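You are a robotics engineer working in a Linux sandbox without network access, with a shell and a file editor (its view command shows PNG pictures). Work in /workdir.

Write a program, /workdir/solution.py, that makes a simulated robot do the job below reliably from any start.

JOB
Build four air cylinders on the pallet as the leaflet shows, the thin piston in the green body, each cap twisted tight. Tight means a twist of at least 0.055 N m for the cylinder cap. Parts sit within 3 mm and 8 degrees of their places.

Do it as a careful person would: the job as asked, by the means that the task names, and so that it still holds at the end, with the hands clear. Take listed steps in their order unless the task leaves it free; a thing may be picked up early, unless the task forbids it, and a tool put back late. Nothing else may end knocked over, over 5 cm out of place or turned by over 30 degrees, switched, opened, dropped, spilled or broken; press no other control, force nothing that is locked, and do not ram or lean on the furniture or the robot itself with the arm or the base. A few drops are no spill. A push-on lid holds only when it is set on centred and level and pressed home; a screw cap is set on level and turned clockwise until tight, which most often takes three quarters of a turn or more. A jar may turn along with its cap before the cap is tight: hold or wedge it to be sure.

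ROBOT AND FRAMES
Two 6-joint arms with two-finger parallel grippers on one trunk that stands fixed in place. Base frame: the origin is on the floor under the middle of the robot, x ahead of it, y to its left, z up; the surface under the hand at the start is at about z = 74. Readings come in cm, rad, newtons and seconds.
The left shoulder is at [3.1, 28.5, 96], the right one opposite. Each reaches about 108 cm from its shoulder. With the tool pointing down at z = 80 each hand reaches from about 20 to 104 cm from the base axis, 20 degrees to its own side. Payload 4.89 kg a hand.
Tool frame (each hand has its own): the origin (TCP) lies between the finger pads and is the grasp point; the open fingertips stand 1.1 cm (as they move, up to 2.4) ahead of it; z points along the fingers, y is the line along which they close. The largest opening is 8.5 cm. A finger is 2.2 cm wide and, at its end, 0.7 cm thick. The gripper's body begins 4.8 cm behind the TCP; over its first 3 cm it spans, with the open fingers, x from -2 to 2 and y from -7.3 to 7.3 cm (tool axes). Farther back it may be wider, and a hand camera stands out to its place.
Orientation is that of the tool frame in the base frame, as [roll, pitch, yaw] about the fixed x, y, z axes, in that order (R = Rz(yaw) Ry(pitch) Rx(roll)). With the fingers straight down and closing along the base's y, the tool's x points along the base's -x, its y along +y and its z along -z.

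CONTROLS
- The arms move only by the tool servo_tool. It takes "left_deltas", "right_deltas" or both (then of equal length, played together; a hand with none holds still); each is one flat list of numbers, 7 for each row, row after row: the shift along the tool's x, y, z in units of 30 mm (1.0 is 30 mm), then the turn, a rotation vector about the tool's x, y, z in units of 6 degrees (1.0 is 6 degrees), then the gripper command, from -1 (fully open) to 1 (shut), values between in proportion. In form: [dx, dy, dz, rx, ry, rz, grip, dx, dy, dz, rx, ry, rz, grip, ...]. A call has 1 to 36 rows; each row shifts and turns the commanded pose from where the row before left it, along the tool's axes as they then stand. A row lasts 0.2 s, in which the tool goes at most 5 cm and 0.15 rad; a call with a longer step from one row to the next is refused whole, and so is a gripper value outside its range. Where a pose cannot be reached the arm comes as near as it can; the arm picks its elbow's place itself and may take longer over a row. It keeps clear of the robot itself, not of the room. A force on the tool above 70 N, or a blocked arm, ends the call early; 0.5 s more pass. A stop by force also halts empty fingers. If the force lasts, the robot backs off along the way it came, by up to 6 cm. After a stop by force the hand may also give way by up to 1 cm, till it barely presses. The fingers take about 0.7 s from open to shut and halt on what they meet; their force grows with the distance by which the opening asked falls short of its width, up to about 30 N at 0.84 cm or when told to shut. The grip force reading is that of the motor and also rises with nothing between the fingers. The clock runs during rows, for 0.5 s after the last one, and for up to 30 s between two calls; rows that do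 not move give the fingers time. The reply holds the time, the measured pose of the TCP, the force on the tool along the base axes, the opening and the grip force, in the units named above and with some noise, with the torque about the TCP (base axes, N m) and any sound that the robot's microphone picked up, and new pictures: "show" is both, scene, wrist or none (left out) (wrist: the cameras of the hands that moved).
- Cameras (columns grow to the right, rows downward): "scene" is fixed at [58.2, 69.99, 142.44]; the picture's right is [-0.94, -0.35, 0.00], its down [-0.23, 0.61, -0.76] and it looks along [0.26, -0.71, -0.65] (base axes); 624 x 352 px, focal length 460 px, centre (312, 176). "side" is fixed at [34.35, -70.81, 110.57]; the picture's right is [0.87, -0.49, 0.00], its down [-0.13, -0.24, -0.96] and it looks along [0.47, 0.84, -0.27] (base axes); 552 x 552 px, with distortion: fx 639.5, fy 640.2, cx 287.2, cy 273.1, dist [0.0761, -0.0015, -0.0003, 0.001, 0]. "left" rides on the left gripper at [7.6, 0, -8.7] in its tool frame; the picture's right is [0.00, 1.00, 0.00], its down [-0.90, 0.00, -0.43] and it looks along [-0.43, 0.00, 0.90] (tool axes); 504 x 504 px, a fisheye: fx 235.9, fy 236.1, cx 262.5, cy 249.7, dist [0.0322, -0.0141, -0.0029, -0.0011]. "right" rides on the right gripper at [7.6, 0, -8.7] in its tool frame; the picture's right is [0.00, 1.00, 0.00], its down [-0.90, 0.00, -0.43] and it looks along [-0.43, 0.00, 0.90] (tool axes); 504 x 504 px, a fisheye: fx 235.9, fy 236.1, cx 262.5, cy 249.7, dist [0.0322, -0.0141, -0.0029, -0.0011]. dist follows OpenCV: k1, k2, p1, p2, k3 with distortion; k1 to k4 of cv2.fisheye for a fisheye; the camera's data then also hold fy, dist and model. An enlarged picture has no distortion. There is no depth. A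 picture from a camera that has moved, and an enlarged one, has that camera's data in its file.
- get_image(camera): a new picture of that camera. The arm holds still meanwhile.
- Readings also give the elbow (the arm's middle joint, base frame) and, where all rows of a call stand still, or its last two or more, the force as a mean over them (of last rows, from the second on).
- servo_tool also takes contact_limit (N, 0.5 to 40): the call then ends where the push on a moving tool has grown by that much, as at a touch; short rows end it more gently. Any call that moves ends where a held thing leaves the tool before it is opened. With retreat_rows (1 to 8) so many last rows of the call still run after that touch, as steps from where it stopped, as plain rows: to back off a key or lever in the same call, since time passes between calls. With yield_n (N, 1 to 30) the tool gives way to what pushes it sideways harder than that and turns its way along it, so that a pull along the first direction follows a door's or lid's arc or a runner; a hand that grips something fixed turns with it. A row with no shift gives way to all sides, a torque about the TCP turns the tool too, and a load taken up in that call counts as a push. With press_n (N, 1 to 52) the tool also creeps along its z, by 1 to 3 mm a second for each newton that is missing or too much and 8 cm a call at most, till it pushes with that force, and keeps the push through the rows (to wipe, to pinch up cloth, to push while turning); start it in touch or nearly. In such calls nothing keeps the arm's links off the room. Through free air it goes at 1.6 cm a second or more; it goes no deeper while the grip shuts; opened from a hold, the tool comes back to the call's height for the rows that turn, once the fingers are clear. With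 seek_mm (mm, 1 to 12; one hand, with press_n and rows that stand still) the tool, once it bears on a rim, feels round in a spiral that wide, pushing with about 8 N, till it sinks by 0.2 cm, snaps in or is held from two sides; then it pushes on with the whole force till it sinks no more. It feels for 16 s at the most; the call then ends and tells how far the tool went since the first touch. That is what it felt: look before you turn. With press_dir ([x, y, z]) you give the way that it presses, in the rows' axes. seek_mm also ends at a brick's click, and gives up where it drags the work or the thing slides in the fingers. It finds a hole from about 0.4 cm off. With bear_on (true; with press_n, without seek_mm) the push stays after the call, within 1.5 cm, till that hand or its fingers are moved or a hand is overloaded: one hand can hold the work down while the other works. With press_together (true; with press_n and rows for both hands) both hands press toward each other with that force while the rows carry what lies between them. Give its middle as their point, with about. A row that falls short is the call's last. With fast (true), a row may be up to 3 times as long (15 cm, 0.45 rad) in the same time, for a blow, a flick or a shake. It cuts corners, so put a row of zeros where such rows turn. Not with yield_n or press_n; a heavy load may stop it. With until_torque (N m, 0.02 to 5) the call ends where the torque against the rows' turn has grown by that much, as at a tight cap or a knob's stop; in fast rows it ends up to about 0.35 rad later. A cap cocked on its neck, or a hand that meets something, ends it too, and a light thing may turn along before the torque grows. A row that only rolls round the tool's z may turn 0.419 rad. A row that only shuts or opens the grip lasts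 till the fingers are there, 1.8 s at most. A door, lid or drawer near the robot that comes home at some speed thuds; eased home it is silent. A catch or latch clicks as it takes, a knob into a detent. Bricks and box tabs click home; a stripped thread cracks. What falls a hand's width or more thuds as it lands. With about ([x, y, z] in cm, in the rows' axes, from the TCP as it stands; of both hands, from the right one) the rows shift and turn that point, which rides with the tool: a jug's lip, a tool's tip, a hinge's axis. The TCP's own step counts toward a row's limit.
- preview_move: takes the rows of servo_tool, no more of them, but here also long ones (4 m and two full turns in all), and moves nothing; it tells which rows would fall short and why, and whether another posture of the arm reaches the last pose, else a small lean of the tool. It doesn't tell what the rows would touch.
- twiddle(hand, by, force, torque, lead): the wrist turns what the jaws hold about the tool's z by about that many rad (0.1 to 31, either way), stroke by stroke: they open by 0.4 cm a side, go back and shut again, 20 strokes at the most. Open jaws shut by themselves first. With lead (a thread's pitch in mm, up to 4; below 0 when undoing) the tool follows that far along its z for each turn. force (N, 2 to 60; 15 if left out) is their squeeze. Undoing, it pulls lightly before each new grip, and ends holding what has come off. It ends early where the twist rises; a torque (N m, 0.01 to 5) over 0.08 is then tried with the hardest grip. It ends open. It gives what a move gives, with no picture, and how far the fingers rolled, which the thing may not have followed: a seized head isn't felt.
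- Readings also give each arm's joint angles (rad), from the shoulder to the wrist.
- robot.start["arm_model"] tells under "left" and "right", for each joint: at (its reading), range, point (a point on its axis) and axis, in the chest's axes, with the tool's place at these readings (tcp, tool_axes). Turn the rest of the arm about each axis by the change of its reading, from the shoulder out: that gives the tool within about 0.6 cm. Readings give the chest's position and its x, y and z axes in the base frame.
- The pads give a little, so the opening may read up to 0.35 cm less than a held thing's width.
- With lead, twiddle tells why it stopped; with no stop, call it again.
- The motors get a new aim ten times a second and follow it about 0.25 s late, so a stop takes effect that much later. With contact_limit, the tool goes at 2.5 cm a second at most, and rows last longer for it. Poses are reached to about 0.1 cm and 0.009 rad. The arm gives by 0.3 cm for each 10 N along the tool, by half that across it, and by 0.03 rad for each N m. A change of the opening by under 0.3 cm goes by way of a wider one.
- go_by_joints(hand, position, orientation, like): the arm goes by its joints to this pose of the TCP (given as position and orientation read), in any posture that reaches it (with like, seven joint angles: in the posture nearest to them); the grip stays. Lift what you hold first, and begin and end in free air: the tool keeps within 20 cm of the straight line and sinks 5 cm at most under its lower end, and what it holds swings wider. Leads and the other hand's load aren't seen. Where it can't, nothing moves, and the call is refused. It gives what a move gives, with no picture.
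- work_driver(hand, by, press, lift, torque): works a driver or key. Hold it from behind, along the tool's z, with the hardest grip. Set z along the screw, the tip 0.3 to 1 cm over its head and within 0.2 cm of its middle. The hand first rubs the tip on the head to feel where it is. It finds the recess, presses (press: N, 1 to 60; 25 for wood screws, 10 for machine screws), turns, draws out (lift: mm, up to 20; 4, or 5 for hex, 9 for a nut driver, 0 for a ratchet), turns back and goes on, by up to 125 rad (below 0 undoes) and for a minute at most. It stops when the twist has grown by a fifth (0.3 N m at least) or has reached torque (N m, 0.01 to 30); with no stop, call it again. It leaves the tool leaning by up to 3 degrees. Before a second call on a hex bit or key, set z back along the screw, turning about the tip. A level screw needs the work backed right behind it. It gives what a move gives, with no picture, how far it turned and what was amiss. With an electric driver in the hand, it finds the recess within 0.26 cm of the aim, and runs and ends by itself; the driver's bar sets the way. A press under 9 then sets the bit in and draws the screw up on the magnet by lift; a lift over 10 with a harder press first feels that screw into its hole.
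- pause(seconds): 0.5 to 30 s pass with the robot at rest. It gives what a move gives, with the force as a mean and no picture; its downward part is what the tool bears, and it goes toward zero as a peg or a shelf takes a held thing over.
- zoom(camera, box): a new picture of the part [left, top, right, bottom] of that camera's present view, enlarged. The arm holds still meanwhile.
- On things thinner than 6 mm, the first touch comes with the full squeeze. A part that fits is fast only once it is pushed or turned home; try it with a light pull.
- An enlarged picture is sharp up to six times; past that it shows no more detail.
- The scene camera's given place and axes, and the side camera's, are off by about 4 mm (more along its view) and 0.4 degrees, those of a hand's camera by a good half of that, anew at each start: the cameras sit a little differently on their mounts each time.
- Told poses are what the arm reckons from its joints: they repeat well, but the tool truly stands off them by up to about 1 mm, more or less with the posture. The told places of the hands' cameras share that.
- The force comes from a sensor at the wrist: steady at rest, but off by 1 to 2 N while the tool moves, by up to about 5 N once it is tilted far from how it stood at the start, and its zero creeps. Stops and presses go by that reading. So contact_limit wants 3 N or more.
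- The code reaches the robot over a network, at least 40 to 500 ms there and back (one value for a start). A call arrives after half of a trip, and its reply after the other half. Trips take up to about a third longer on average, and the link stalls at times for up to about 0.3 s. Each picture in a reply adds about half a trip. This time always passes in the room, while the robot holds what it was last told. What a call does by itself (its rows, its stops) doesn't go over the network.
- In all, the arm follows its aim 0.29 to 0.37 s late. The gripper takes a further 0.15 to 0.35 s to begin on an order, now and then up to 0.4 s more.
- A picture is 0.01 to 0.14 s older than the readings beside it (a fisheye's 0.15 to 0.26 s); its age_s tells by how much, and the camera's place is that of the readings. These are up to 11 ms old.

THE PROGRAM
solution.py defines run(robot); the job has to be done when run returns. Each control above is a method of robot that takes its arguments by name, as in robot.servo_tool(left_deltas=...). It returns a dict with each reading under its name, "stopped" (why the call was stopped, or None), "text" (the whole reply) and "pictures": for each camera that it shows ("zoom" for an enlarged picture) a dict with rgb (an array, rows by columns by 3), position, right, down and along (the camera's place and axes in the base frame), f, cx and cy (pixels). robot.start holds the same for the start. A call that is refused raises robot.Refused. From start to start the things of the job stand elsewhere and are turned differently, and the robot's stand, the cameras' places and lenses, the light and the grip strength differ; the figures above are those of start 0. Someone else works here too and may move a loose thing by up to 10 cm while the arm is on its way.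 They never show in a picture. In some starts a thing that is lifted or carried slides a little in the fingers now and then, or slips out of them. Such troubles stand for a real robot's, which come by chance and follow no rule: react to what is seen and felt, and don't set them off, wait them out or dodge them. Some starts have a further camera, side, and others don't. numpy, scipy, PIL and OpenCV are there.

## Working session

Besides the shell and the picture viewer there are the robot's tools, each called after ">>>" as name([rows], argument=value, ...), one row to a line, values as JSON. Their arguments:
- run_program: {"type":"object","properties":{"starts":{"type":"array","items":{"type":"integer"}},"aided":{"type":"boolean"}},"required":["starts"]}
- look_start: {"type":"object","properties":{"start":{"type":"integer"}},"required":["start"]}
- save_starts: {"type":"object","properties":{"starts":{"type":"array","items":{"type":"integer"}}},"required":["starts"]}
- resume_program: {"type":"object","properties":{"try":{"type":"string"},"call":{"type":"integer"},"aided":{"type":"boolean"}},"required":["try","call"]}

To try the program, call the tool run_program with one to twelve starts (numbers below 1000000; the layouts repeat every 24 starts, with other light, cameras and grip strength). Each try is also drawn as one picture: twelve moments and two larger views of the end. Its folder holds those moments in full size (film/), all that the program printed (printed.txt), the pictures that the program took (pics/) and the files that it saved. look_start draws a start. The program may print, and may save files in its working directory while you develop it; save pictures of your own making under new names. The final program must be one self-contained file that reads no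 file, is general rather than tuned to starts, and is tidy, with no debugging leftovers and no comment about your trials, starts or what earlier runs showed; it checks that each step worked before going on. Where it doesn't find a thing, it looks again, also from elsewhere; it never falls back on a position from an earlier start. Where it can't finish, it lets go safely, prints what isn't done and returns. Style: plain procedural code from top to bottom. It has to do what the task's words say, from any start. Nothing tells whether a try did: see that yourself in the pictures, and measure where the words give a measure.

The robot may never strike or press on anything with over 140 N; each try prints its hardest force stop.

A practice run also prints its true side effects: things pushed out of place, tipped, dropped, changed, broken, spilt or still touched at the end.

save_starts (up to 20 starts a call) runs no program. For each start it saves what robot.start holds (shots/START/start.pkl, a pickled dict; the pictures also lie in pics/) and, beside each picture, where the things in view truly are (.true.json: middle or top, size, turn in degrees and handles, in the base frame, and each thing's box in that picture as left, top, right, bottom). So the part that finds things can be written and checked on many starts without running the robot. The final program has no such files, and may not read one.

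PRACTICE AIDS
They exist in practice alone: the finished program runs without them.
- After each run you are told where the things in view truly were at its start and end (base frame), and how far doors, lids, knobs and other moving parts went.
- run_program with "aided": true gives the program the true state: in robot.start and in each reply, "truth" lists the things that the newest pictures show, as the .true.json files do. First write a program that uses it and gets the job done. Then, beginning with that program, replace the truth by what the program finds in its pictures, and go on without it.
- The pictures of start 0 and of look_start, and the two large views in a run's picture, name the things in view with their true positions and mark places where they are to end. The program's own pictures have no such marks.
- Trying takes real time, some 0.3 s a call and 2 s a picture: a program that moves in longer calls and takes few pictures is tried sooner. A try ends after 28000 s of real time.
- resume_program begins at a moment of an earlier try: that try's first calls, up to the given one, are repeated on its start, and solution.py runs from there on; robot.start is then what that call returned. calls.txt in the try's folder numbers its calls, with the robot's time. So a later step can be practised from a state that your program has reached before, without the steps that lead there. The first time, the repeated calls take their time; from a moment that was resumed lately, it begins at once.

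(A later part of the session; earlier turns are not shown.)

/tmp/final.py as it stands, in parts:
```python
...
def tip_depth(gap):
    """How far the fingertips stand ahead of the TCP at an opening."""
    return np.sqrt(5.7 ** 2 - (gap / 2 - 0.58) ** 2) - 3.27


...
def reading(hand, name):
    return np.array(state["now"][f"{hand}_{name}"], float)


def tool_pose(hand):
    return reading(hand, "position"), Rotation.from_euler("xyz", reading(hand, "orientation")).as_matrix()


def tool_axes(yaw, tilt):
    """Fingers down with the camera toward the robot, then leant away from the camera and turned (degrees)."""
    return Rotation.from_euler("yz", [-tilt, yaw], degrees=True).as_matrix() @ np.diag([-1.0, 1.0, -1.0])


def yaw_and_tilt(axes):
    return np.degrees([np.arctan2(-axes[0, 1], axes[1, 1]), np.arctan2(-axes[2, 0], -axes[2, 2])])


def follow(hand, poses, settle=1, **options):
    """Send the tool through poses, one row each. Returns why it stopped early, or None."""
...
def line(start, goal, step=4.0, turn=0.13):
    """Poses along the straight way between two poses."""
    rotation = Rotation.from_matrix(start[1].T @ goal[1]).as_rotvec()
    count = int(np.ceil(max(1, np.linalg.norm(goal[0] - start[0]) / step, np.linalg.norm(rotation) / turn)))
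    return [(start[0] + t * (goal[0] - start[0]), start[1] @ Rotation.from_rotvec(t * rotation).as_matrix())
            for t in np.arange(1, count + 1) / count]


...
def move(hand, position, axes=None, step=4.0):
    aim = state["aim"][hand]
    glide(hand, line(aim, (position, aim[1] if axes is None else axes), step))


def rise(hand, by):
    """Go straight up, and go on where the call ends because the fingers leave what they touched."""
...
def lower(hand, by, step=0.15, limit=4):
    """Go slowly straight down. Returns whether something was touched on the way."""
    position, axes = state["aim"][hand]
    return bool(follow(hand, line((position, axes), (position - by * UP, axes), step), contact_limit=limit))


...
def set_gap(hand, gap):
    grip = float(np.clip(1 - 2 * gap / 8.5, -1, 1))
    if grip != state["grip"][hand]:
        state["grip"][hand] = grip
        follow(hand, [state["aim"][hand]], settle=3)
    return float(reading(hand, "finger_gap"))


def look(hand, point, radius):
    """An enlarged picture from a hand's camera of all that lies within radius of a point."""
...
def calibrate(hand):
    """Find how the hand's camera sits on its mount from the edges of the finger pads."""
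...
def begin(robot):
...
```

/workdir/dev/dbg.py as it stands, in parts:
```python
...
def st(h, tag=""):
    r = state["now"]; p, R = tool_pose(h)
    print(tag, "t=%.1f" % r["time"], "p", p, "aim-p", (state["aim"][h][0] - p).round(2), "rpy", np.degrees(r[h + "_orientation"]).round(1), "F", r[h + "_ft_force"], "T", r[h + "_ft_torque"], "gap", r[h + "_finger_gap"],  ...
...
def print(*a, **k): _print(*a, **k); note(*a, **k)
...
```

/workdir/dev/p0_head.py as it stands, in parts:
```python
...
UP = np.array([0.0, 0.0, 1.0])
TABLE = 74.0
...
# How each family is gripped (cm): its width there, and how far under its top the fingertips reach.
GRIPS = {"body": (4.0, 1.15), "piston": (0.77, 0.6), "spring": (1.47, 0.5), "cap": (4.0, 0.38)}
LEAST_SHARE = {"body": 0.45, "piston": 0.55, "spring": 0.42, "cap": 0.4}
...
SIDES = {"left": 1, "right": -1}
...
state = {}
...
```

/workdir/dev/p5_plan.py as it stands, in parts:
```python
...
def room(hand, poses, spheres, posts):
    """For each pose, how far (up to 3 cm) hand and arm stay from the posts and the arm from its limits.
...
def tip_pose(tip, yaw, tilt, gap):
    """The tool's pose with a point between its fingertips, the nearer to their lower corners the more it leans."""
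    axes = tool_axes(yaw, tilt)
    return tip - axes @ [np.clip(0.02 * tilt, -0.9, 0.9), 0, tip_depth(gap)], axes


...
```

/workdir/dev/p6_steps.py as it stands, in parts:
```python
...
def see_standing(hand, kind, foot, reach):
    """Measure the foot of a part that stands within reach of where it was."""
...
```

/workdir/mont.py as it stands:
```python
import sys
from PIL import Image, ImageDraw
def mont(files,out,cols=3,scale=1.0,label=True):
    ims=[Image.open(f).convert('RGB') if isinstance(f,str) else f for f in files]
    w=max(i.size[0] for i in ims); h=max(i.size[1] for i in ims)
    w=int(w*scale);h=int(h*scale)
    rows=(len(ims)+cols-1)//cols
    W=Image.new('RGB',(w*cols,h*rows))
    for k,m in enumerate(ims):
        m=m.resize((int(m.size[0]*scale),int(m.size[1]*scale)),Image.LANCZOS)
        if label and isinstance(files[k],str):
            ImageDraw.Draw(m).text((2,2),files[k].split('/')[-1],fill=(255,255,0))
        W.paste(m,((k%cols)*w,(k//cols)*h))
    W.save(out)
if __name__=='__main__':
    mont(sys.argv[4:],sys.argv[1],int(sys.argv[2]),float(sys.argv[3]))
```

View /workdir/m.png

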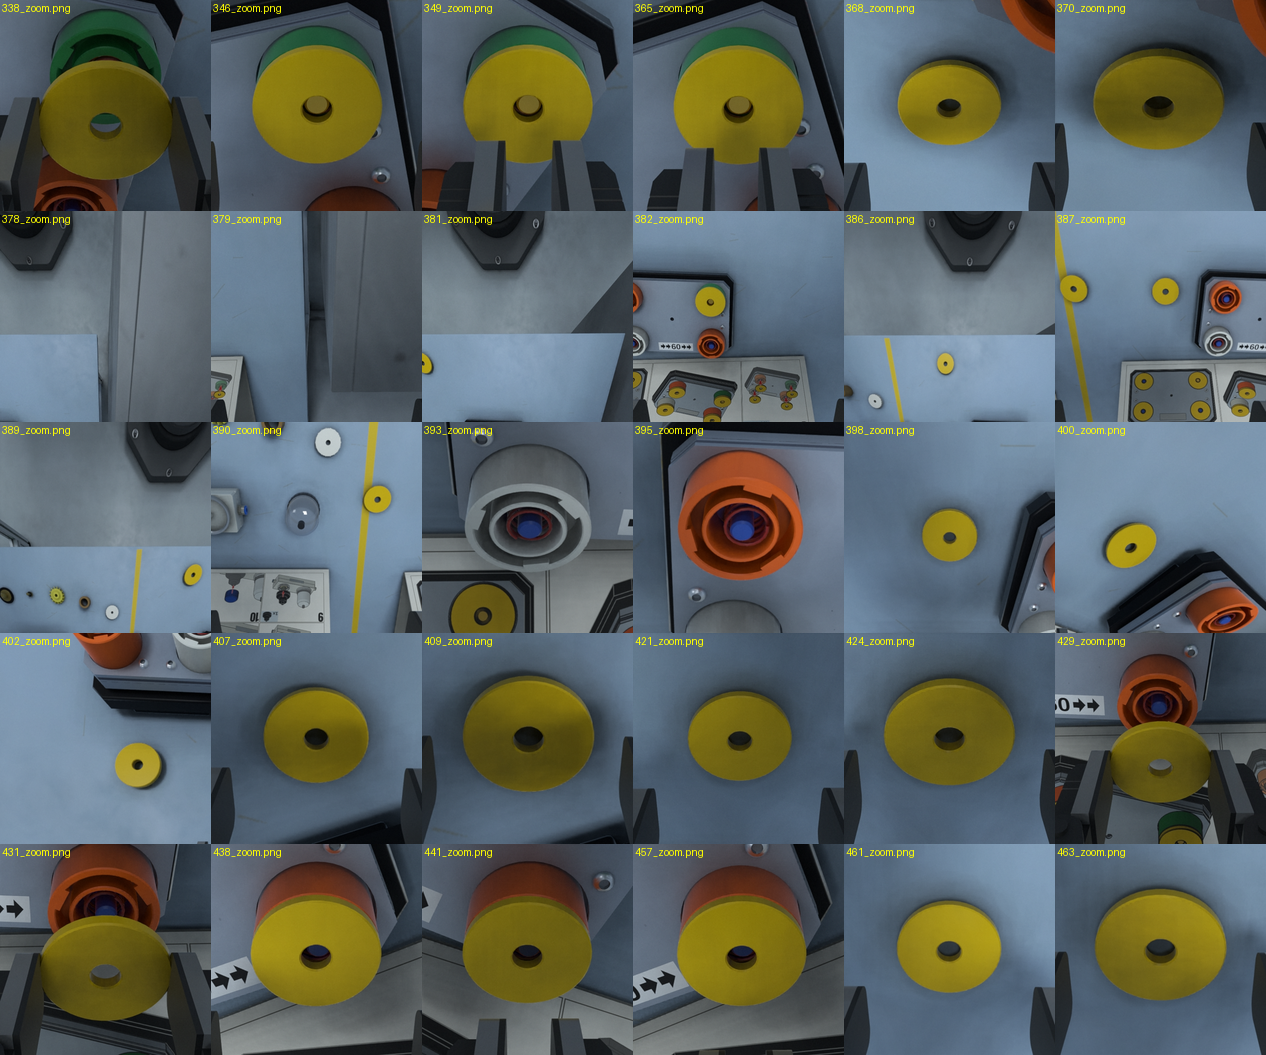

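```bash
cd /workdir && sed -n '320,336p' runs/044_start251/calls.txt; cat runs/044_start251/pics/370_zoom.json; cat dev/dbg.py; cat dev/mk2.sh
```

```text
320 624.3 s servo_tool
321 626.1 s servo_tool
322 627.7 s servo_tool
323 627.9 s zoom
324 631.6 s servo_tool
325 635.0 s servo_tool
326 635.2 s zoom
327 637.3 s servo_tool
328 637.5 s zoom
329 639.5 s servo_tool
330 641.9 s servo_tool
331 644.3 s servo_tool
332 647.0 s servo_tool
333 649.2 s servo_tool
334 654.2 s servo_tool
335 654.4 s zoom
336 654.7 s zoom
{"position": [83.7, -0.07, 84.73], "right": [0.94, 0.3413, -0.0033], "down": [0.2613, -0.7134, 0.6502], "along": [0.2196, -0.612, -0.7598], "f": 1096.2, "cx": 229.5, "cy": 171.1, "age_s": 0.221}import pickle
np.set_printoptions(precision=3, suppress=True, linewidth=200)
def extra(r):
    return " | ".join(l for l in r["text"].split("\n") if not l.startswith(("time", "left_", "right_", "chest")))[:420]
def st(h, tag=""):
    r = state["now"]; p, R = tool_pose(h)
    print(tag, "t=%.1f" % r["time"], "p", p, "aim-p", (state["aim"][h][0] - p).round(2), "rpy", np.degrees(r[h + "_orientation"]).round(1), "F", r[h + "_ft_force"], "T", r[h + "_ft_torque"], "gap", r[h + "_finger_gap"], "gf", r[h + "_gripper_force"], extra(r))
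COUNT=[0]
LOG = open("log.txt", "w")
_print = print
def note(*a, **k): _print(*[x for x in a if not (isinstance(x, str) and x == "")], **k, file=LOG, flush=True)
def print(*a, **k): _print(*a, **k); note(*a, **k)
def save(v, name):
    COUNT[0]+=1
    d={k: (x.astype(np.uint8) if k == "rgb" else x) for k, x in v.items() if k not in CHANNELS and isinstance(k, str)}
    d["meta"]=dict(hand=state.get("hand"), held=state.get("held"), pose=tool_pose(state["hand"]) if state.get("hand") else None, pockets=state.get("pockets"), parts=state.get("parts"), time=state["now"]["time"],
        state={k: x for k, x in state.items() if k not in ("robot", "now", "lens")} if name in ("done", "mark") else None)
    pickle.dump(d, open("%03d_%s.pkl" % (COUNT[0], name), "wb"))
    note("#%d" % COUNT[0], end=" ") if name != "tile" else None
    return v
def snap(name):
    for c in ("scene",):
        r = state["robot"].get_image(camera=c); COUNT[0]+=1
        cv2.imwrite("%03d_%s_%s.png" % (COUNT[0], name, c), r["pictures"][c]["rgb"][..., ::-1])
    return "#%d" % COUNT[0]
def truths():
    out = []
    for c in ("scene", "left", "right"):
        for t in state["robot"].get_image(camera=c).get("truth", []):
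            if not any(o["name"] == t["name"] and o["centre"] == t["centre"] for o in out): out.append(t)
    return out
def tfind(name, P, cam="left"):
    T = state["robot"].get_image(camera=cam)["truth"]
    t = min([t for t in T if name in t["name"]], key=lambda t: np.linalg.norm(np.array(t["centre"][:2]) - P[:2]))
    return t
def restore(robot, run, pkl, call_no=None):
    "set the state up as it was when a view was saved (resumed runs)"
    import re
    begin(robot)
    m = pickle.load(open("/workdir/runs/%s/%s" % (run, pkl), "rb"))["meta"]
    for k in m.get("state", {}): state[k] = m["state"][k]
    return m
#!/bin/bash
cat /workdir/dev/p[0-9]_*.py /workdir/dev/dbg.py "$@" > /workdir/solution.py
```

```bash
cd /workdir && cat dev/p5_plan.py
```

```text
def hand_spheres(gap):
    """The hand as spheres in the tool frame: x, y, z, radius."""
    tip, half = tip_depth(gap), gap / 2
    finger = [(half + 0.35, tip - 0.4, 0.4), (half + 0.35, tip - 1.5, 0.4), (half + 0.9, tip - 2.8, 0.6),
              (half + 1.6, tip - 4.3, 1.0), (half + 2.2, tip - 5.4, 1.2), (5.6, -7.5, 1.6)]
    return [(x, s * y, z, r) for y, z, r in finger for x in (-0.7, 0.7) for s in (-1, 1)] + HAND_BODY


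def obstacles(spare=None):
    """All that stands in the way, as posts. What stands at the point spare is left out, and the pallet under it."""
    things = [(*middle_of(p)[:2], PARTS[p["kind"]][1] + 0.4 * (1 - abs(p["axes"][2, 2])),
               middle_of(p)[2] + extent(p["kind"], p["axes"][2])) for p in state["parts"]]
    things += [(*p["place"][:2], 2.0, PALLET_TOP + 2.4) for p in state["pockets"] if p["contents"]]
    things = [t for t in things if spare is None or np.hypot(t[0] - spare[0], t[1] - spare[1]) > 1]
    if state["pallet"] and (spare is None or not on_pallet(spare, 0)):
        position, axes = state["pallet"]
        things += [(*p[:2], 0.7, PALLET_TOP) for p in position + grid(0.9, 5.5, 8.2, 0) @ axes.T]
    return np.vstack([state["fixed"], *things])


def clearance(centres, radius, posts):
    """How far balls stay from the posts and, unless they are as small as the fingers, from the table."""
    low, high = centres.min(axis=0) - radius - 5, centres.max(axis=0) + radius + 5
    near = posts[np.all((posts[:, :2] > low[:2]) & (posts[:, :2] < high[:2]), axis=1) & (posts[:, 3] > low[2])]
    aside = np.maximum(np.linalg.norm(centres[:, None, :2] - near[:, :2], axis=2) - near[:, 2], 0)
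    above = np.maximum(centres[:, 2:] - near[:, 3], 0)
    least = np.hypot(aside, above).min(axis=1, initial=99)
    return (np.minimum(least, centres[:, 2] - TABLE) if radius > 1.5 else least) - radius


def room(hand, poses, spheres, posts):
    """For each pose, how far (up to 3 cm) hand and arm stay from the posts and the arm from its limits.

    What the arm lacks counts threefold, since only the hand feels a touch.
    """
    positions, axes = (np.array(v) for v in zip(*poses))
    side = SIDES[hand]
    shoulder = np.array([6, 42 * side, 96])
    wrist = positions - 24.2 * axes[:, :, 2] - shoulder
    heading = np.arctan2(wrist[:, 1], wrist[:, 0]) + side * np.arcsin(13.4 / np.hypot(wrist[:, 0], wrist[:, 1]))
    outward = side * np.column_stack([-np.sin(heading), np.cos(heading), 0 * heading])
    across = np.cross(axes[:, :, 2], side * outward)
    wrist += 13.4 * outward - 10 * unit(across)
    stretch = np.linalg.norm(wrist, axis=1)
    bend = np.sqrt(np.maximum(40.85 ** 2 - stretch ** 2 / 4, 0))
    elbow = 0.52 * wrist + bend[:, None] * unit(np.cross(wrist, side * outward))
    roll = np.arccos(np.clip(-np.sum(unit(across) * axes[:, :, 0], axis=1), -1, 1))
    arm = np.min([STRETCH - stretch, 20 * (3.0 - roll), 20 * (np.linalg.norm(across, axis=1) - 0.3),
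                  *(clearance(shoulder + wrist - d * outward, 6.2, posts) for d in (-0.5, 6.5, 13.4)),
                  *(clearance(shoulder + wrist + t * (elbow - wrist), 5, posts) for t in (0.2, 0.4, 0.6, 0.8))], axis=0)
    gripper = [clearance(positions + axes @ s[:3], s[3], posts) for s in np.array(spheres)]
    return np.min([arm, 3 * arm, *gripper], axis=0, initial=3)


def tip_pose(tip, yaw, tilt, gap):
    """The tool's pose with a point between its fingertips, the nearer to their lower corners the more it leans."""
    axes = tool_axes(yaw, tilt)
    return tip - axes @ [np.clip(0.02 * tilt, -0.9, 0.9), 0, tip_depth(gap)], axes


def best_yaw(hand, tip, tilt, gap, sweep=0):
    """The yaw that leaves the most room at a point and above it, also when turned on by sweep: (room, yaw)."""
    yaws = np.arange(-120 - sweep, 121, 5)
    poses = [tip_pose(tip + up * UP, yaw + turn, tilt, gap)
             for yaw in yaws for up in (0, HOVER) for turn in {0, sweep / 2, sweep}]
    rooms = room(hand, poses, hand_spheres(gap), obstacles(tip)).reshape(len(yaws), -1).min(axis=1)
    best = np.argmax(np.minimum(rooms, 1.5) - 0.002 * np.abs(yaws + sweep / 2))
    return min(rooms[best], 1.5), yaws[best]


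def grip_height(kind):
    return PARTS[kind][0] - GRIPS[family(kind)][1]


def mouth_of(pocket):
    """The middle of the opening that takes a pocket's next part."""
    height = PARTS[pocket["wanted"][0]][0] - POCKET_DEPTH if pocket["contents"] else 0
    return np.array([*pocket["place"][:2], PALLET_TOP + height])


def plan_carry(kind, start, goal, steepest):
    """The hand and lean that best serve a part at both places: (room, hand, tilt, first yaw, second yaw)."""
    plans, gap = [], 2 * PARTS[kind][1] + 1.2
    for hand in SIDES:
        for tilt in np.arange(0, steepest + 1, 2.5):
            first, yaw = best_yaw(hand, start + grip_height(kind) * UP, tilt, gap)
            second, end_yaw = best_yaw(hand, goal + grip_height(kind) * UP, tilt, gap, -25 * (kind == "cap"))
            least = min(first, second)
            merit = least + 0.2 * (first + second) - 0.02 * tilt + 0.002 * SIDES[hand] * (start[1] + goal[1])
            plans.append((merit, (least, hand, tilt, yaw, end_yaw)))
            if least >= 1.5:
                break
    return max(plans, key=lambda plan: plan[0])[1]


def plan_drag(part):
    """The best way to draw a body nearer with one fingertip on its top: (room, hand, opening, pose, shift).

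    The other finger is the nearer one, as far off as keeps it clear of the table.
    """
    height, radius, _ = PARTS[part["kind"]]
    posts, plans = obstacles(part["foot"]), []
    for hand, tilt, side in product(SIDES, range(16, 41), (-1, 1)):
        gap, options = (height - 0.3) / np.sin(np.radians(tilt)) - 0.7, []
        tip = (0, side * gap / 2, tip_depth(gap))
        for yaw, heading in product(range(-30, 31, 5), (0, -0.4, 0.4)):
            axes, back = tool_axes(yaw, tilt) @ turned(side * np.pi / 2), -turned(heading)[:, 0]
            options.append(((part["foot"] + height * UP + 0.7 * back - axes @ tip, axes), 6 * back))
        poses = [(position + s, axes) for (position, axes), shift in options for s in (HOVER * UP, 0, shift / 2, shift)]
        rooms = room(hand, poses, hand_spheres(gap) + [(*tip, radius)], posts).reshape(-1, 4).min(axis=1)
        plans += [(left, hand, gap, *option) for left, option in zip(rooms, options)]
    return max(plans, key=lambda plan: plan[0] - 0.5 * failures_at(plan[3][0], plan[3][1][:, 1]))


def free_spot(y=0):
    """A free place on the table before the pallet, near a given y; both hands reach the middle."""
    middle, posts = state["pallet"][0], obstacles()
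    places = np.array([middle[0] - 13, middle[1], TABLE]) + grid(1.0, 3, 22, 0)
    apart = (np.linalg.norm(places[:, None, :2] - posts[:, :2], axis=2) - posts[:, 2]).min(axis=1)
    return places[np.argmax(np.minimum(apart, 6) - 0.05 * np.abs(places[:, 1] - y))]


def grip_pose(part, yaw, tilt):
    """How the fingers take a part by its widest piece, however it lies: the pose, the width, how much they cover."""
    kind, axis, middle, axes = part["kind"], part["axes"][:, 2], middle_of(part), tool_axes(yaw, tilt)
    x, y, z = axes.T
    _, low, high = cylinders(kind)[0]
    point = part["foot"] + (low + high) / 2 * axis
    point = point + y * ((middle - point) @ y)
    point = point - x * np.clip(0.04 * tilt * abs(axis[2]) - 0.45 * (x @ axis), -0.9, 0.9)
    width = extent(kind, y @ part["axes"]) + extent(kind, -y @ part["axes"])
    rims = [mouth_of(p)[2] for p in state["pockets"] if p["contents"] and np.linalg.norm((p["place"] - middle)[:2]) < 1]
    ground = max([middle[2] - extent(kind, -part["axes"][2]), *rims])
    depth = min(0.6, (point[2] - 1.1 * abs(x[2]) - ground - 0.12) / -z[2])
    return point + (depth - tip_depth(width)) * z, axes, width, depth + abs(axis @ z) * (high - low) / 2


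def grips_on(part, hand):
    """The grips by which a hand can take a fallen part: (merit, room, pose, width, opening).

    A square grip, centred and wide open, is best; the others serve where there is no room for it or it has failed.
    """
    axis, posts = part["axes"][:, 2], obstacles(middle_of(part))
    for yaw in np.degrees(np.arctan2(axis[1], axis[0])) + np.arange(0, 360, 15):
        grips, (aside, across, _) = [], tool_axes(yaw, 0).T
        for tilt in TILTS:
            position, axes, width, cover = grip_pose(part, yaw, tilt)
            merit = 2 * min(cover, 0.42) - 0.004 * abs(tilt) - 2 * min((axis @ across) ** 2, 1 - (axis @ across) ** 2)
            grips += [(merit - abs(s), position + s * aside, axes) for s in (0, -0.55, 0.55) if cover > 0.12]
        for slack in (1.2, 0.5) * bool(grips):
            poses = [(position + up * UP, axes) for _, position, axes in grips for up in (0, HOVER)]
            rooms = room(hand, poses, hand_spheres(width + slack), posts).reshape(-1, 2).min(axis=1)
            for (merit, position, axes), left in zip(grips, rooms):
                merit += 0.8 * slack + 2 * min(left, 0.4) + 6 * min(left, 0.1) - 1.2 * failures_at(position, across)
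                yield merit, left, (position, axes), width, width + slack


def failures_at(position, across=None):
    """How many grips have failed near a place; with across, only those that closed along much the same line."""
    return sum(np.linalg.norm(position - p) < 4 and (across is None or abs(across @ y) > 0.94)
               for p, y in state["failed"])


def plan_righting(part):
    """The grip, and the way of setting down, that leave a fallen part most nearly upright.

    Returns the room that is left, the hand, the grip, and the place, yaw and tilt to set down with.
    """
    kind, plans = part["kind"], []
    foot, axes = end_for_end(kind, part["foot"], part["axes"])
    either_way = [part] + [{"kind": kind, "foot": foot, "axes": axes}] * (kind == "spring")
    ups = np.array([tool_axes(0, tilt)[2] for tilt in TILTS])
    for hand in SIDES:
        places = [free_spot(y * SIDES[hand]) for y in (12, 0, -12)]
        ends = [max(((*best_yaw(hand, spot + 0.3 * UP, tilt, 2 * PARTS[kind][1] + 1), tilt, spot) for spot in places),
                    key=lambda end: end[0]) for tilt in TILTS]
        ease = np.array([2 * min(left, 0.8) - 0.004 * abs(tilt) for left, _, tilt, _ in ends])
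        for lying in either_way:
            for merit, first, (position, axes), *widths in grips_on(lying, hand):
                merits = merit + ease - np.arccos(np.clip(ups @ axes.T @ lying["axes"][:, 2], -1, 1))
                second, yaw, tilt, spot = ends[np.argmax(merits)]
                plans.append((merits.max(), (min(first, second), hand, (position, axes, *widths), (spot, yaw, tilt))))
    return max(plans, key=lambda plan: plan[0], default=(0, (-np.inf, None, None, None)))[1]


def viewpoints(place):
    """Up to three poses, each with its hand, that show a place from different sides, past fingers and other things."""
    target, posts, options, chosen = place + 0.8 * UP, obstacles(), [], []
    for yaw, tilt, aside, distance in product(range(-90, 91, 30), (-30, -5, 20), (-0.45, 0, 0.45), (19, 26)):
        axes = tool_axes(yaw, tilt)
        sight = axes @ unit(np.array([-0.15, aside, 1]))
        clear = np.minimum(clearance(target - np.outer(np.arange(1, 7), sight), 0, posts), 2).mean()
        options.append((1.5 * clear - 0.003 * abs(yaw) - 0.05 * distance - 2 * abs(sight[2] + 0.9), sight,
                        (target - distance * sight - axes @ CAMERA_PLACE, axes)))
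    rooms = {hand: room(hand, [pose for _, _, pose in options], hand_spheres(2.3), posts) for hand in SIDES}
    options = [(merit + 0.3 * (hand == state["hand"]), sight, hand, pose)
               for hand in SIDES for (merit, sight, pose), left in zip(options, rooms[hand]) if left > 1]
    for _ in range(3 * bool(options)):
        chosen.append(max(options, key=lambda o: o[0] + sum(
            3 * min(np.linalg.norm(o[1] - c[1]), 0.6) + 0.3 * (o[2] == c[2]) for c in chosen)))
    return [(hand, pose) for _, _, hand, pose in chosen]


def plan_hover(point, gap, sweep=0):
    """The best way to stand over a point and to turn there by sweep: (room, yaw, hand, tilt)."""
    plans = [(*best_yaw(hand, point, tilt, gap, sweep), hand, tilt) for hand in SIDES for tilt in range(0, 36, 5)]
    return max(plans, key=lambda p: p[0] - 0.03 * p[3] + 0.2 * (p[2] == state["hand"]))


def ways(start, goal):
    """Ways between two poses at carrying height: the plainest first, then drawn back, upright or turning round."""
    (yaw, tilt), (end_yaw, end_tilt) = yaw_and_tilt(start[1]), yaw_and_tilt(goal[1])
    shortest = (end_yaw - yaw + 180) % 360 - 180
    for turn, lean, (limit, level) in product((shortest, shortest - np.copysign(360, shortest)), (1, 0),
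                                              ((120, 0), (86, 0), (78, 0), (70, 8))):
        first, last = (np.array([min(p[0], limit), p[1], max(p[2], CARRY_HEIGHT + level)]) for p in (start[0], goal[0]))
        middle = [(first + t * (last - first), tool_axes(yaw + t * turn, lean * (tilt + t * (end_tilt - tilt))))
                  for t in np.linspace(0, 1, 2 + int(abs(turn) / 40))]
        stops = [start, (first, start[1]), *middle[lean:len(middle) - lean], (last, goal[1]), goal]
        yield [pose for a, b in zip(stops, stops[1:]) for pose in line(a, b, 3.0)]


def travel(hand, position, axes):
    """Go to a pose by the first way that leaves room enough; where the best one is tight, slowly and feeling."""
    start, gap, posts = state["aim"][hand], float(reading(hand, "finger_gap")), obstacles()
    spheres = hand_spheres(gap) + [(0, 0, tip_depth(gap), gap / 2)] * bool(state["held"])
    at_start, at_goal = room(hand, [start, (position, axes)], spheres, posts)
    best = (-np.inf, None)
    for poses in ways(start, (position, axes)):
        least = room(hand, poses, spheres, posts).min()
        if least > best[0] + 0.1:
            best = (least, poses)
        if least > min(at_start, at_goal, 1.0) - 0.1:
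            break
    note("  travel", hand, position.round(1), np.array([best[0], at_start, at_goal]).round(1)) if best[0] < 0.4 else None
    if best[0] < min(at_start - 0.3, LEAST_ROOM):
        raise Trouble(f"the {hand} hand has no clear way")
    glide(hand, best[1], **({"contact_limit": 10} if best[0] < 0.1 else {}))


def park(hand):
    travel(hand, np.array([52, 36 * SIDES[hand], 104.0]), tool_axes(0, 0))


def use(hand):
    """Make way for a hand: the one that worked before it goes aside."""
    if state["hand"] not in (hand, None):
        park(state["hand"])
    state["hand"] = hand


def hover(point, gap, sweep=0):
    """Bring the better placed hand over a point. Returns that hand."""
    _, yaw, hand, tilt = plan_hover(point, gap, sweep)
    note("hover", point.round(1), "%.1f" % _, yaw, hand, tilt)
    use(hand)
    set_gap(hand, gap)
    travel(hand, *tip_pose(point + HOVER * UP, yaw, tilt, gap))
    return hand
```

```bash
cd /workdir && cat > dev/e26.py <<'E'

def run(robot):
    begin(robot)
    for h in SIDES: st(h, h)
    h = min(SIDES, key=lambda h: tool_pose(h)[0][2])
    print(yaw_and_tilt(tool_pose(h)[1]))
    state["grip"][h] = 1 - 2 * 5.2 / 8.5
    look(h, tool_pose(h)[0] - 1.5 * UP, 4)
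    for c in ("scene",):
        robot.zoom(camera=c, box=[250, 120, 500, 300])
    set_gap(h, 3.0)
    st(h, "shut")
    look(h, tool_pose(h)[0] - 1.5 * UP, 4)
    robot.zoom(camera="scene", box=[250, 120, 500, 300])
E
dev/mk2.sh dev/e26.py
```

```text
(no output)
```

>>> resume_program(try="044_start251", call=329)

```text
start 251: the program ran to its end; ended at 643 s after 7 calls; force stops 0; side effects: ac cap2 is still touched; picture: runs/045_start251/film.png
truly, at the start (base frame, cm): assembly pallet middle [90.7, 4.2, 76.0], turned -2.0 degrees; wide-bore cylinder body middle [87.0, 17.9, 75.2], turned -68.0 degrees; wide piston middle [80.3, 11.0, 75.0], turned -88.0 degrees; coil spring middle [80.1, -13.7, 74.7], turned -55.0 degrees; narrow-bore cylinder body middle [94.8, 30.1, 75.1], turned 45.0 degrees; thin piston middle [76.9, -6.1, 75.0], turned 60.0 degrees; coil spring middle [90.1, -28.9, 74.7], turned 15.0 degrees; wide-bore cylinder body middle [74.4, 18.6, 75.2], turned -35.0 degrees; wide piston middle [81.2, -2.3, 75.0], turned -160.0 degrees; coil spring middle [72.3, 5.2, 74.7], turned 32.0 degrees; wide-bore cylinder body middle [76.9, 28.5, 75.2], turned -56.0 degrees; wide piston middle [93.9, 19.3, 75.0], turned 10.0 degrees; coil spring middle [78.0, -24.1, 74.7], turned -166.0 degrees; cylinder cap middle [71.3, -11.2, 74.4], turned -72.0 degrees; cylinder cap middle [87.3, -23.0, 74.4], turned 14.0 degrees; cylinder cap middle [87.2, -9.4, 74.4], turned 154.0 degrees
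truly, at the end (base frame, cm): assembly pallet middle [90.7, 4.2, 76.0], turned -2.0 degrees; wide-bore cylinder body middle [87.2, -1.4, 78.7], turned -19.0 degrees; wide piston middle [87.2, -1.3, 78.8], turned -85.0 degrees; coil spring middle [94.3, 9.8, 78.9], turned -71.0 degrees; narrow-bore cylinder body middle [87.6, 10.1, 78.6], turned 48.0 degrees; thin piston middle [87.5, 10.2, 78.8], turned 40.0 degrees; coil spring middle [93.9, -1.6, 78.9], turned 105.0 degrees; wide-bore cylinder body middle [93.8, -1.7, 78.7], turned -51.0 degrees; wide piston middle [93.8, -1.6, 78.8], turned -152.0 degrees; coil spring middle [87.5, 10.2, 78.9], turned 12.0 degrees; wide-bore cylinder body middle [94.3, 9.8, 78.7], turned -56.0 degrees; wide piston middle [94.3, 9.9, 78.8], turned -10.0 degrees; coil spring middle [87.2, -1.2, 78.9], turned -121.0 degrees; cylinder cap middle [71.3, -11.2, 74.4], turned -72.0 degrees; cylinder cap middle [87.3, -23.0, 74.4], turned 14.0 degrees; cylinder cap middle [87.5, -9.3, 74.7], turned 155.0 degrees
left t=639.5 p [86.98 -9.02 76.76] aim-p [0. 0. 0.] rpy [-179.9   15.   110. ] F [-0.9, 0.3, 0.4] T [-0.04, -0.12, 0.02] gap 5.16 gf 0.0 left joints allow a turn about the tool's z of: [2.094, -3.84]
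right t=639.5 p [ 51.94 -35.99 103.91] aim-p [0. 0. 0.] rpy [-180.    -0.1  179.9] F [-0.1, 1.3, -0.4] T [-0.19, -0.01, -0.02] gap 2.48 gf 0.1 left joints allow a turn about the tool's z of: [2.094, -3.84]
[-70.016  15.012]
shut t=642.2 p [86.97 -9.06 77.25] aim-p [0. 0. 0.] rpy [-179.9   15.   110. ] F [-1.1, 0.7, 1.2] T [-0.1, -0.11, 0.0] gap 3.0 gf 0.0 left joints allow a turn about the tool's z of: [2.094, -3.84] | stopped in row 2 (left hand): the held thing left the tool; the commanded pose is now the measured one
```

```bash
cd /workdir && ls runs/045_start251/pics; python3 mont.py m.png 2 1.0 $(ls runs/045_start251/pics/*zoom.png | tail -4)
```

```text
373_left.json
373_left.png
374_right.json
374_right.png
375_zoom.json
375_zoom.png
376_zoom.json
376_zoom.png
378_zoom.json
378_zoom.png
379_zoom.json
379_zoom.png
```

View /workdir/m.png

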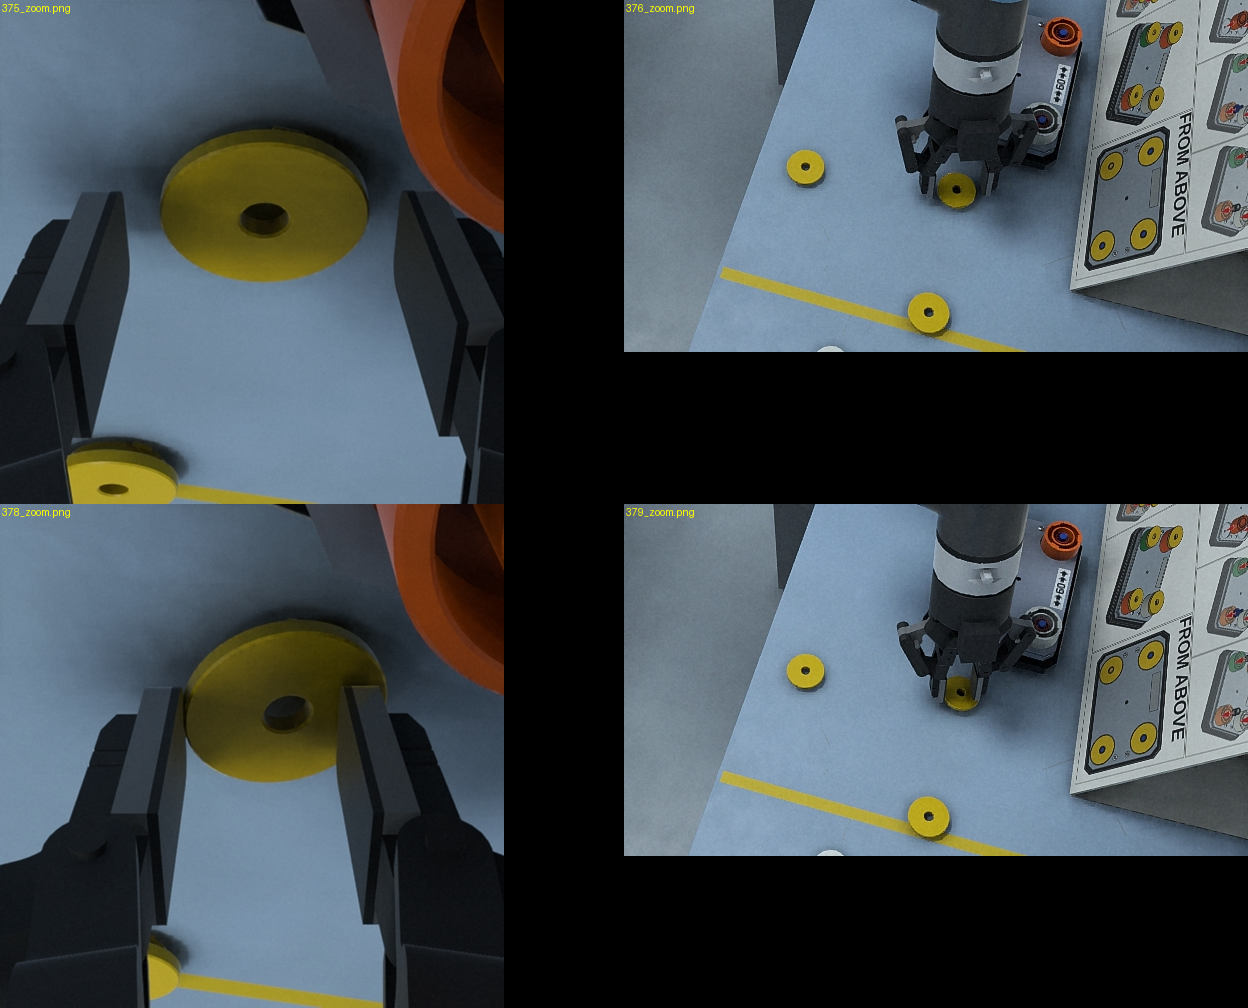

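```bash
cd /workdir && cat > dev/e26.py <<'E'

def run(robot):
    begin(robot)
    h = "left"
    state["grip"][h] = 1 - 2 * 5.2 / 8.5
    p0, R = tool_pose(h)
    st(h, "start")
    lower(h, 0.9, 0.1)
    st(h, "touch")
    p = tool_pose(h)[0]
    print("corner z", [(p + R @ [x, 0, tip_depth(5.16)])[2].round(2) for x in (-1.095, 1.095)])
    for dz in (-0.15, -0.1, -0.05, 0.0, 0.0):
        move(h, p0 + 0.5 * UP, step=0.3)
        move(h, p0 + dz * UP, step=0.3)
        st(h, "at %.2f" % dz)
        set_gap(h, 3.0)
        st(h, "  shut")
        look(h, tool_pose(h)[0] - 1.5 * UP, 3.2)
        set_gap(h, 5.2)
E
dev/mk2.sh dev/e26.py
```

```text
(no output)
```

>>> resume_program(try="044_start251", call=329)

```text
start 251: the program ran to its end; ended at 680 s after 28 calls; force stops 0; side effects: none; picture: runs/046_start251/film.png
truly, at the start (base frame, cm): assembly pallet middle [90.7, 4.2, 76.0], turned -2.0 degrees; wide-bore cylinder body middle [87.0, 17.9, 75.2], turned -68.0 degrees; wide piston middle [80.3, 11.0, 75.0], turned -88.0 degrees; coil spring middle [80.1, -13.7, 74.7], turned -55.0 degrees; narrow-bore cylinder body middle [94.8, 30.1, 75.1], turned 45.0 degrees; thin piston middle [76.9, -6.1, 75.0], turned 60.0 degrees; coil spring middle [90.1, -28.9, 74.7], turned 15.0 degrees; wide-bore cylinder body middle [74.4, 18.6, 75.2], turned -35.0 degrees; wide piston middle [81.2, -2.3, 75.0], turned -160.0 degrees; coil spring middle [72.3, 5.2, 74.7], turned 32.0 degrees; wide-bore cylinder body middle [76.9, 28.5, 75.2], turned -56.0 degrees; wide piston middle [93.9, 19.3, 75.0], turned 10.0 degrees; coil spring middle [78.0, -24.1, 74.7], turned -166.0 degrees; cylinder cap middle [71.3, -11.2, 74.4], turned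 -72.0 degrees; cylinder cap middle [87.3, -23.0, 74.4], turned 14.0 degrees; cylinder cap middle [87.2, -9.4, 74.4], turned 154.0 degrees
truly, at the end (base frame, cm): assembly pallet middle [90.7, 4.2, 76.0], turned -2.0 degrees; wide-bore cylinder body middle [87.2, -1.4, 78.7], turned -19.0 degrees; wide piston middle [87.2, -1.3, 78.8], turned -85.0 degrees; narrow-bore cylinder body middle [87.6, 10.1, 78.6], turned 48.0 degrees; coil spring middle [93.9, -1.6, 78.9], turned 105.0 degrees; wide-bore cylinder body middle [93.8, -1.7, 78.7], turned -51.0 degrees; wide piston middle [93.8, -1.6, 78.8], turned -152.0 degrees; wide-bore cylinder body middle [94.3, 9.8, 78.7], turned -56.0 degrees; coil spring middle [87.2, -1.2, 78.9], turned -121.0 degrees; cylinder cap middle [71.3, -11.2, 74.4], turned -72.0 degrees; cylinder cap middle [87.3, -23.0, 74.4], turned 14.0 degrees; cylinder cap middle [86.7, -9.5, 74.4], turned 153.0 degrees; cylinder cap middle [87.6, 10.1, 79.7], turned -156.0 degrees; baffle nut middle [79.5, -30.5, 74.5], turned -90.0 degrees; filter bowl middle [88.5, -34.0, 78.1], turned -90.0 degrees; cylinder leaflet middle [109.2, 4.4, 87.3], turned -89.0 degrees
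 [87.06 -9.05 76.13] aim-p [0. 0. 0.] rpy [-179.9   15.   110. ] F [-1.2, 0.4, 1.2] T [-0.08, -0.17, 0.04] gap 5.16 gf 0.8 left joints allow a turn about the tool's z of: [2.094, -3.84] | stopped in row 10 (left hand): the force on the tool changed by as much as was asked; the commanded pose now lies on the row's line, as far along as the tool got
corner z [np.float64(74.42), np.float64(73.85)]
at -0.15 t=646.2 p [86.9  -9.07 76.64] aim-p [ 0.05  0.03 -0.02] rpy [-179.9   15.   110. ] F [-0.9, 0.5, 0.4] T [-0.07, -0.11, 0.03] gap 5.16 gf 0.1 left joints allow a turn about the tool's z of: [2.094, -3.84]
  shut t=648.3 p [86.9  -9.07 76.65] aim-p [ 0.05  0.03 -0.03] rpy [-179.9   15.   110. ] F [-0.8, 0.6, 0.3] T [-0.1, -0.1, 0.02] gap 4.0 gf 28.3 left joints allow a turn about the tool's z of: [2.094, -3.84]
at -0.10 t=653.7 p [86.96 -9.03 76.61] aim-p [0.01 0.01 0.03] rpy [-179.9   15.   110. ] F [-0.7, 0.6, 0.8] T [-0.06, -0.08, 0.02] gap 5.16 gf 0.1 left joints allow a turn about the tool's z of: [2.094, -3.84]
  shut t=655.8 p [86.96 -9.03 76.62] aim-p [0.01 0.01 0.02] rpy [-179.9   15.   110. ] F [-0.8, 0.3, 1.1] T [-0.03, -0.1, 0.05] gap 4.0 gf 28.1 left joints allow a turn about the tool's z of: [2.094, -3.84]
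at -0.05 t=661.0 p [86.95 -9.02 76.7 ] aim-p [0.02 0.   0.01] rpy [-179.9   15.   110. ] F [-1.2, 0.8, 0.3] T [-0.12, -0.16, 0.03] gap 5.28 gf 0.0 left joints allow a turn about the tool's z of: [2.094, -3.84]
  shut t=662.9 p [86.95 -9.01 76.71] aim-p [ 0.02 -0.01 -0.  ] rpy [-179.9   15.   110. ] F [-1.2, 0.4, 0.4] T [-0.08, -0.17, 0.04] gap 4.0 gf 28.6 left joints allow a turn about the tool's z of: [2.094, -3.84]
at 0.00 t=668.2 p [86.99 -9.01 76.73] aim-p [-0.01 -0.01  0.02] rpy [-179.9   15.   110. ] F [-0.8, 0.5, 0.5] T [-0.07, -0.09, 0.03] gap 5.28 gf 0.0 left joints allow a turn about the tool's z of: [2.094, -3.84]
  shut t=670.2 p [86.99 -9.01 76.73] aim-p [-0.01 -0.01  0.02] rpy [-179.9   15.   110. ] F [-0.8, 0.8, 1.0] T [-0.09, -0.08, 0.03] gap 4.0 gf 28.1 left joints allow a turn about the tool's z of: [2.094, -3.84]
at 0.00 t=675.1 p [86.93 -8.99 76.79] aim-p [ 0.03 -0.02 -0.02] rpy [-179.9   15.   110. ] F [-1.4, 0.4, 0.8] T [-0.05, -0.18, 0.04] gap 5.28 gf 0.0 left joints allow a turn about the tool's z of: [2.094, -3.84]
  shut t=677.1 p [87.04 -8.95 77.2 ] aim-p [-0.08 -0.06 -0.43] rpy [-179.9   15.1  110. ] F [0.0, 1.2, 6.4] T [0.0, -0.05, 0.01] gap 3.0 gf 1.6 left joints allow a turn about the tool's z of: [2.094, -3.84]
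```

```bash
cd /workdir; cat > dev/e27.py <<'E'

def run(robot):
    begin(robot)
    h = "left"
    state["grip"][h] = 1 - 2 * 5.2 / 8.5
    state["hand"] = h
    rise(h, 12)
    move(h, np.array([60, 10, 102.0]), tool_axes(0, 0))
    calibrate(h)
    foot = np.array([71.3, -11.2, TABLE])
    set_gap(h, 5.2)
    for tilt in (0, 7.5, 15, 22.5, 32.5):
        yaw = -30
        move(h, *tip_pose(foot + 6 * UP, yaw, tilt, 4.0))
        for depth in (0.46, 0.40, 0.35, 0.30, 0.25, 0.20, 0.15, 0.1):
            move(h, *tip_pose(foot + 1.8 * UP, yaw, tilt, 4.0), step=1.0)
            foot = see_standing(h, "cap", foot, 1.0)
            goal = tip_pose(foot + (0.8 - depth) * UP, yaw, tilt, 4.0)
            follow(h, line(state["aim"][h], goal, 0.3), contact_limit=4)
            real = depth - (tool_pose(h)[0] - goal[0])[2]
            gap = set_gap(h, 3.0)
            print("tilt", tilt, "depth %.2f" % real, "gap", gap, "gf", reading(h, "gripper_force"))
            set_gap(h, 5.2)
            state["aim"][h] = (tool_pose(h)[0], state["aim"][h][1])
            rise(h, 1.5)
            if gap < 3.7: break
E
dev/mk2.sh dev/e27.py
```

```text
(no output)
```

>>> resume_program(try="044_start251", call=329)

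```text
start 251: the program ran to its end; ended at 936 s after 196 calls; force stops 0; side effects: none; picture: runs/047_start251/film.png
truly, at the start (base frame, cm): assembly pallet middle [90.7, 4.2, 76.0], turned -2.0 degrees; wide-bore cylinder body middle [87.0, 17.9, 75.2], turned -68.0 degrees; wide piston middle [80.3, 11.0, 75.0], turned -88.0 degrees; coil spring middle [80.1, -13.7, 74.7], turned -55.0 degrees; narrow-bore cylinder body middle [94.8, 30.1, 75.1], turned 45.0 degrees; thin piston middle [76.9, -6.1, 75.0], turned 60.0 degrees; coil spring middle [90.1, -28.9, 74.7], turned 15.0 degrees; wide-bore cylinder body middle [74.4, 18.6, 75.2], turned -35.0 degrees; wide piston middle [81.2, -2.3, 75.0], turned -160.0 degrees; coil spring middle [72.3, 5.2, 74.7], turned 32.0 degrees; wide-bore cylinder body middle [76.9, 28.5, 75.2], turned -56.0 degrees; wide piston middle [93.9, 19.3, 75.0], turned 10.0 degrees; coil spring middle [78.0, -24.1, 74.7], turned -166.0 degrees; cylinder cap middle [71.3, -11.2, 74.4], turned -72.0 degrees; cylinder cap middle [87.3, -23.0, 74.4], turned 14.0 degrees; cylinder cap middle [87.2, -9.4, 74.4], turned 154.0 degrees
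truly, at the end (base frame, cm): assembly pallet middle [90.7, 4.2, 76.0], turned -2.0 degrees; wide-bore cylinder body middle [87.2, -1.4, 78.7], turned -19.0 degrees; wide piston middle [87.2, -1.3, 78.8], turned -85.0 degrees; narrow-bore cylinder body middle [87.6, 10.1, 78.6], turned 48.0 degrees; coil spring middle [93.9, -1.6, 78.9], turned 105.0 degrees; wide-bore cylinder body middle [93.8, -1.7, 78.7], turned -51.0 degrees; wide piston middle [93.8, -1.6, 78.8], turned -152.0 degrees; wide-bore cylinder body middle [94.3, 9.8, 78.7], turned -56.0 degrees; coil spring middle [87.2, -1.2, 78.9], turned -121.0 degrees; cylinder cap middle [71.8, -12.2, 74.4], turned -75.0 degrees; cylinder cap middle [87.3, -23.0, 74.4], turned 14.0 degrees; cylinder cap middle [87.2, -9.4, 74.4], turned 154.0 degrees; cylinder cap middle [87.6, 10.1, 79.7], turned -156.0 degrees; baffle nut middle [79.5, -30.5, 74.5], turned -90.0 degrees; filter element middle [77.0, -37.5, 75.6], turned -90.0 degrees; filter bowl middle [88.5, -34.0, 78.1], turned -90.0 degrees
tilt 0 depth 0.50 gap 4.0 gf 28.6
tilt 0 depth 0.35 gap 4.0 gf 28.5
tilt 0 depth 0.39 gap 4.0 gf 28.0
tilt 0 depth 0.33 gap 4.0 gf 28.4
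tilt 0 depth 0.27 gap 3.0 gf 1.9
tilt 7.5 depth 0.45 gap 3.96 gf 29.1
tilt 7.5 depth 0.45 gap 3.96 gf 28.4
tilt 7.5 depth 0.37 gap 3.96 gf 28.7
tilt 7.5 depth 0.38 gap 3.96 gf 25.8
tilt 7.5 depth 0.21 gap 3.08 gf 2.1
tilt 15 depth 0.56 gap 4.0 gf 25.9
tilt 15 depth 0.38 gap 4.0 gf 28.2
tilt 15 depth 0.36 gap 4.0 gf 28.5
tilt 15 depth 0.33 gap 4.0 gf 28.8
tilt 15 depth 0.26 gap 3.96 gf 27.7
tilt 15 depth 0.20 gap 2.88 gf 1.4
tilt 22.5 depth 0.48 gap 4.0 gf 27.6
tilt 22.5 depth 0.42 gap 4.0 gf 28.6
tilt 22.5 depth 0.32 gap 3.96 gf 27.8
tilt 22.5 depth 0.27 gap 3.84 gf 25.3
tilt 22.5 depth 0.30 gap 3.96 gf 26.4
tilt 22.5 depth 0.17 gap 2.96 gf 0.2
tilt 32.5 depth 0.54 gap 4.0 gf 26.1
tilt 32.5 depth 0.39 gap 4.0 gf 28.0
tilt 32.5 depth 0.36 gap 3.96 gf 28.7
tilt 32.5 depth 0.30 gap 3.92 gf 30.9
tilt 32.5 depth 0.26 gap 3.92 gf 25.6
tilt 32.5 depth 0.24 gap 3.88 gf 24.9
tilt 32.5 depth 0.08 gap 3.88 gf 28.1
tilt 32.5 depth 0.05 gap 3.76 gf 19.0
```

```bash
cd /workdir && python3 - <<'E'
import glob,re,collections
c=collections.Counter(); n=collections.Counter()
for f in sorted(glob.glob('runs/0[23][0-9]_*/log.txt')):
    run=f.split('/')[1]
    if run[:3] in ('024','025','028','032','033'): continue
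    kind=None
    for l in open(f):
        m=re.match(r'\s*ADD (.*?) \[',l)
        if m: kind=m.group(1); n[kind.split()[-1]]+=1; add=l.strip()
        if 'Trouble:' in l:
            t=l[l.index('Trouble:'):].strip()
            if 'left the tool' in t or 'missed' in t or 'sit right' in t:
                print(run, kind, t[:90], '|', re.sub(r'.*(room.*) via.*',r'\1',add)); c[kind.split()[-1]]+=1
print(c,n)
E
```

```text
030_start76 green body Trouble: the left hand did not arrive (stopped in row 13 (left hand): the held thing left  | room 1.5 left tilt 10.0 yaws 50 -5
030_start79 orange body Trouble: the left hand did not arrive (stopped in row 11 (left hand): the held thing left  | room 1.5 left tilt 0.0 yaws 0 0
030_start79 silver body Trouble: the left hand did not arrive (stopped in row 8 (left hand): the held thing left t | room 1.5 left tilt 12.5 yaws 0 0
031_start102 spring Trouble: the left hand did not arrive (stopped in row 10 (left hand): the held thing left  | room 1.5 left tilt 0.0 yaws 0 0
031_start102 cap Trouble: the left hand did not arrive (stopped in row 9 (left hand): the held thing left t | room 1.5 left tilt 12.5 yaws -25 10
031_start102 cap Trouble: the left hand did not arrive (stopped in row 11 (left hand): the held thing left  | room 1.5 left tilt 0.0 yaws 0 10
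031_start102 cap Trouble: the fingers missed the cap. | room 1.5 left tilt 0.0 yaws 0 10
031_start102 cap Trouble: the fingers missed the cap. | room 1.5 left tilt 0.0 yaws 0 10
031_start102 cap Trouble: the fingers missed the cap. | room 1.5 left tilt 0.0 yaws 0 10
031_start105 cap Trouble: the left hand did not arrive (stopped in row 10 (left hand): the held thing left  | room 1.5 left tilt 0.0 yaws 0 10
031_start105 cap Trouble: the left hand did not arrive (stopped in row 6 (left hand): the held thing left t | room 1.5 left tilt 0.0 yaws 0 10
039_start234 cap Trouble: the fingers missed the cap. | room 1.5 left tilt 5.0 yaws 0 10
Counter({'cap': 8, 'body': 3, 'spring': 1}) Counter({'body': 170, 'cap': 138, 'piston': 137, 'spring': 137})
```

```bash
cd /workdir && sed -i 's/"cap": (4.0, 0.38)/"cap": (4.0, 0.5)/' dev/p0_head.py && grep -n "^GRIPS" dev/p0_head.py && dev/mk2.sh
```

```text
46:GRIPS = {"body": (4.0, 1.15), "piston": (0.77, 0.6), "spring": (1.47, 0.5), "cap": (4.0, 0.5)}
```

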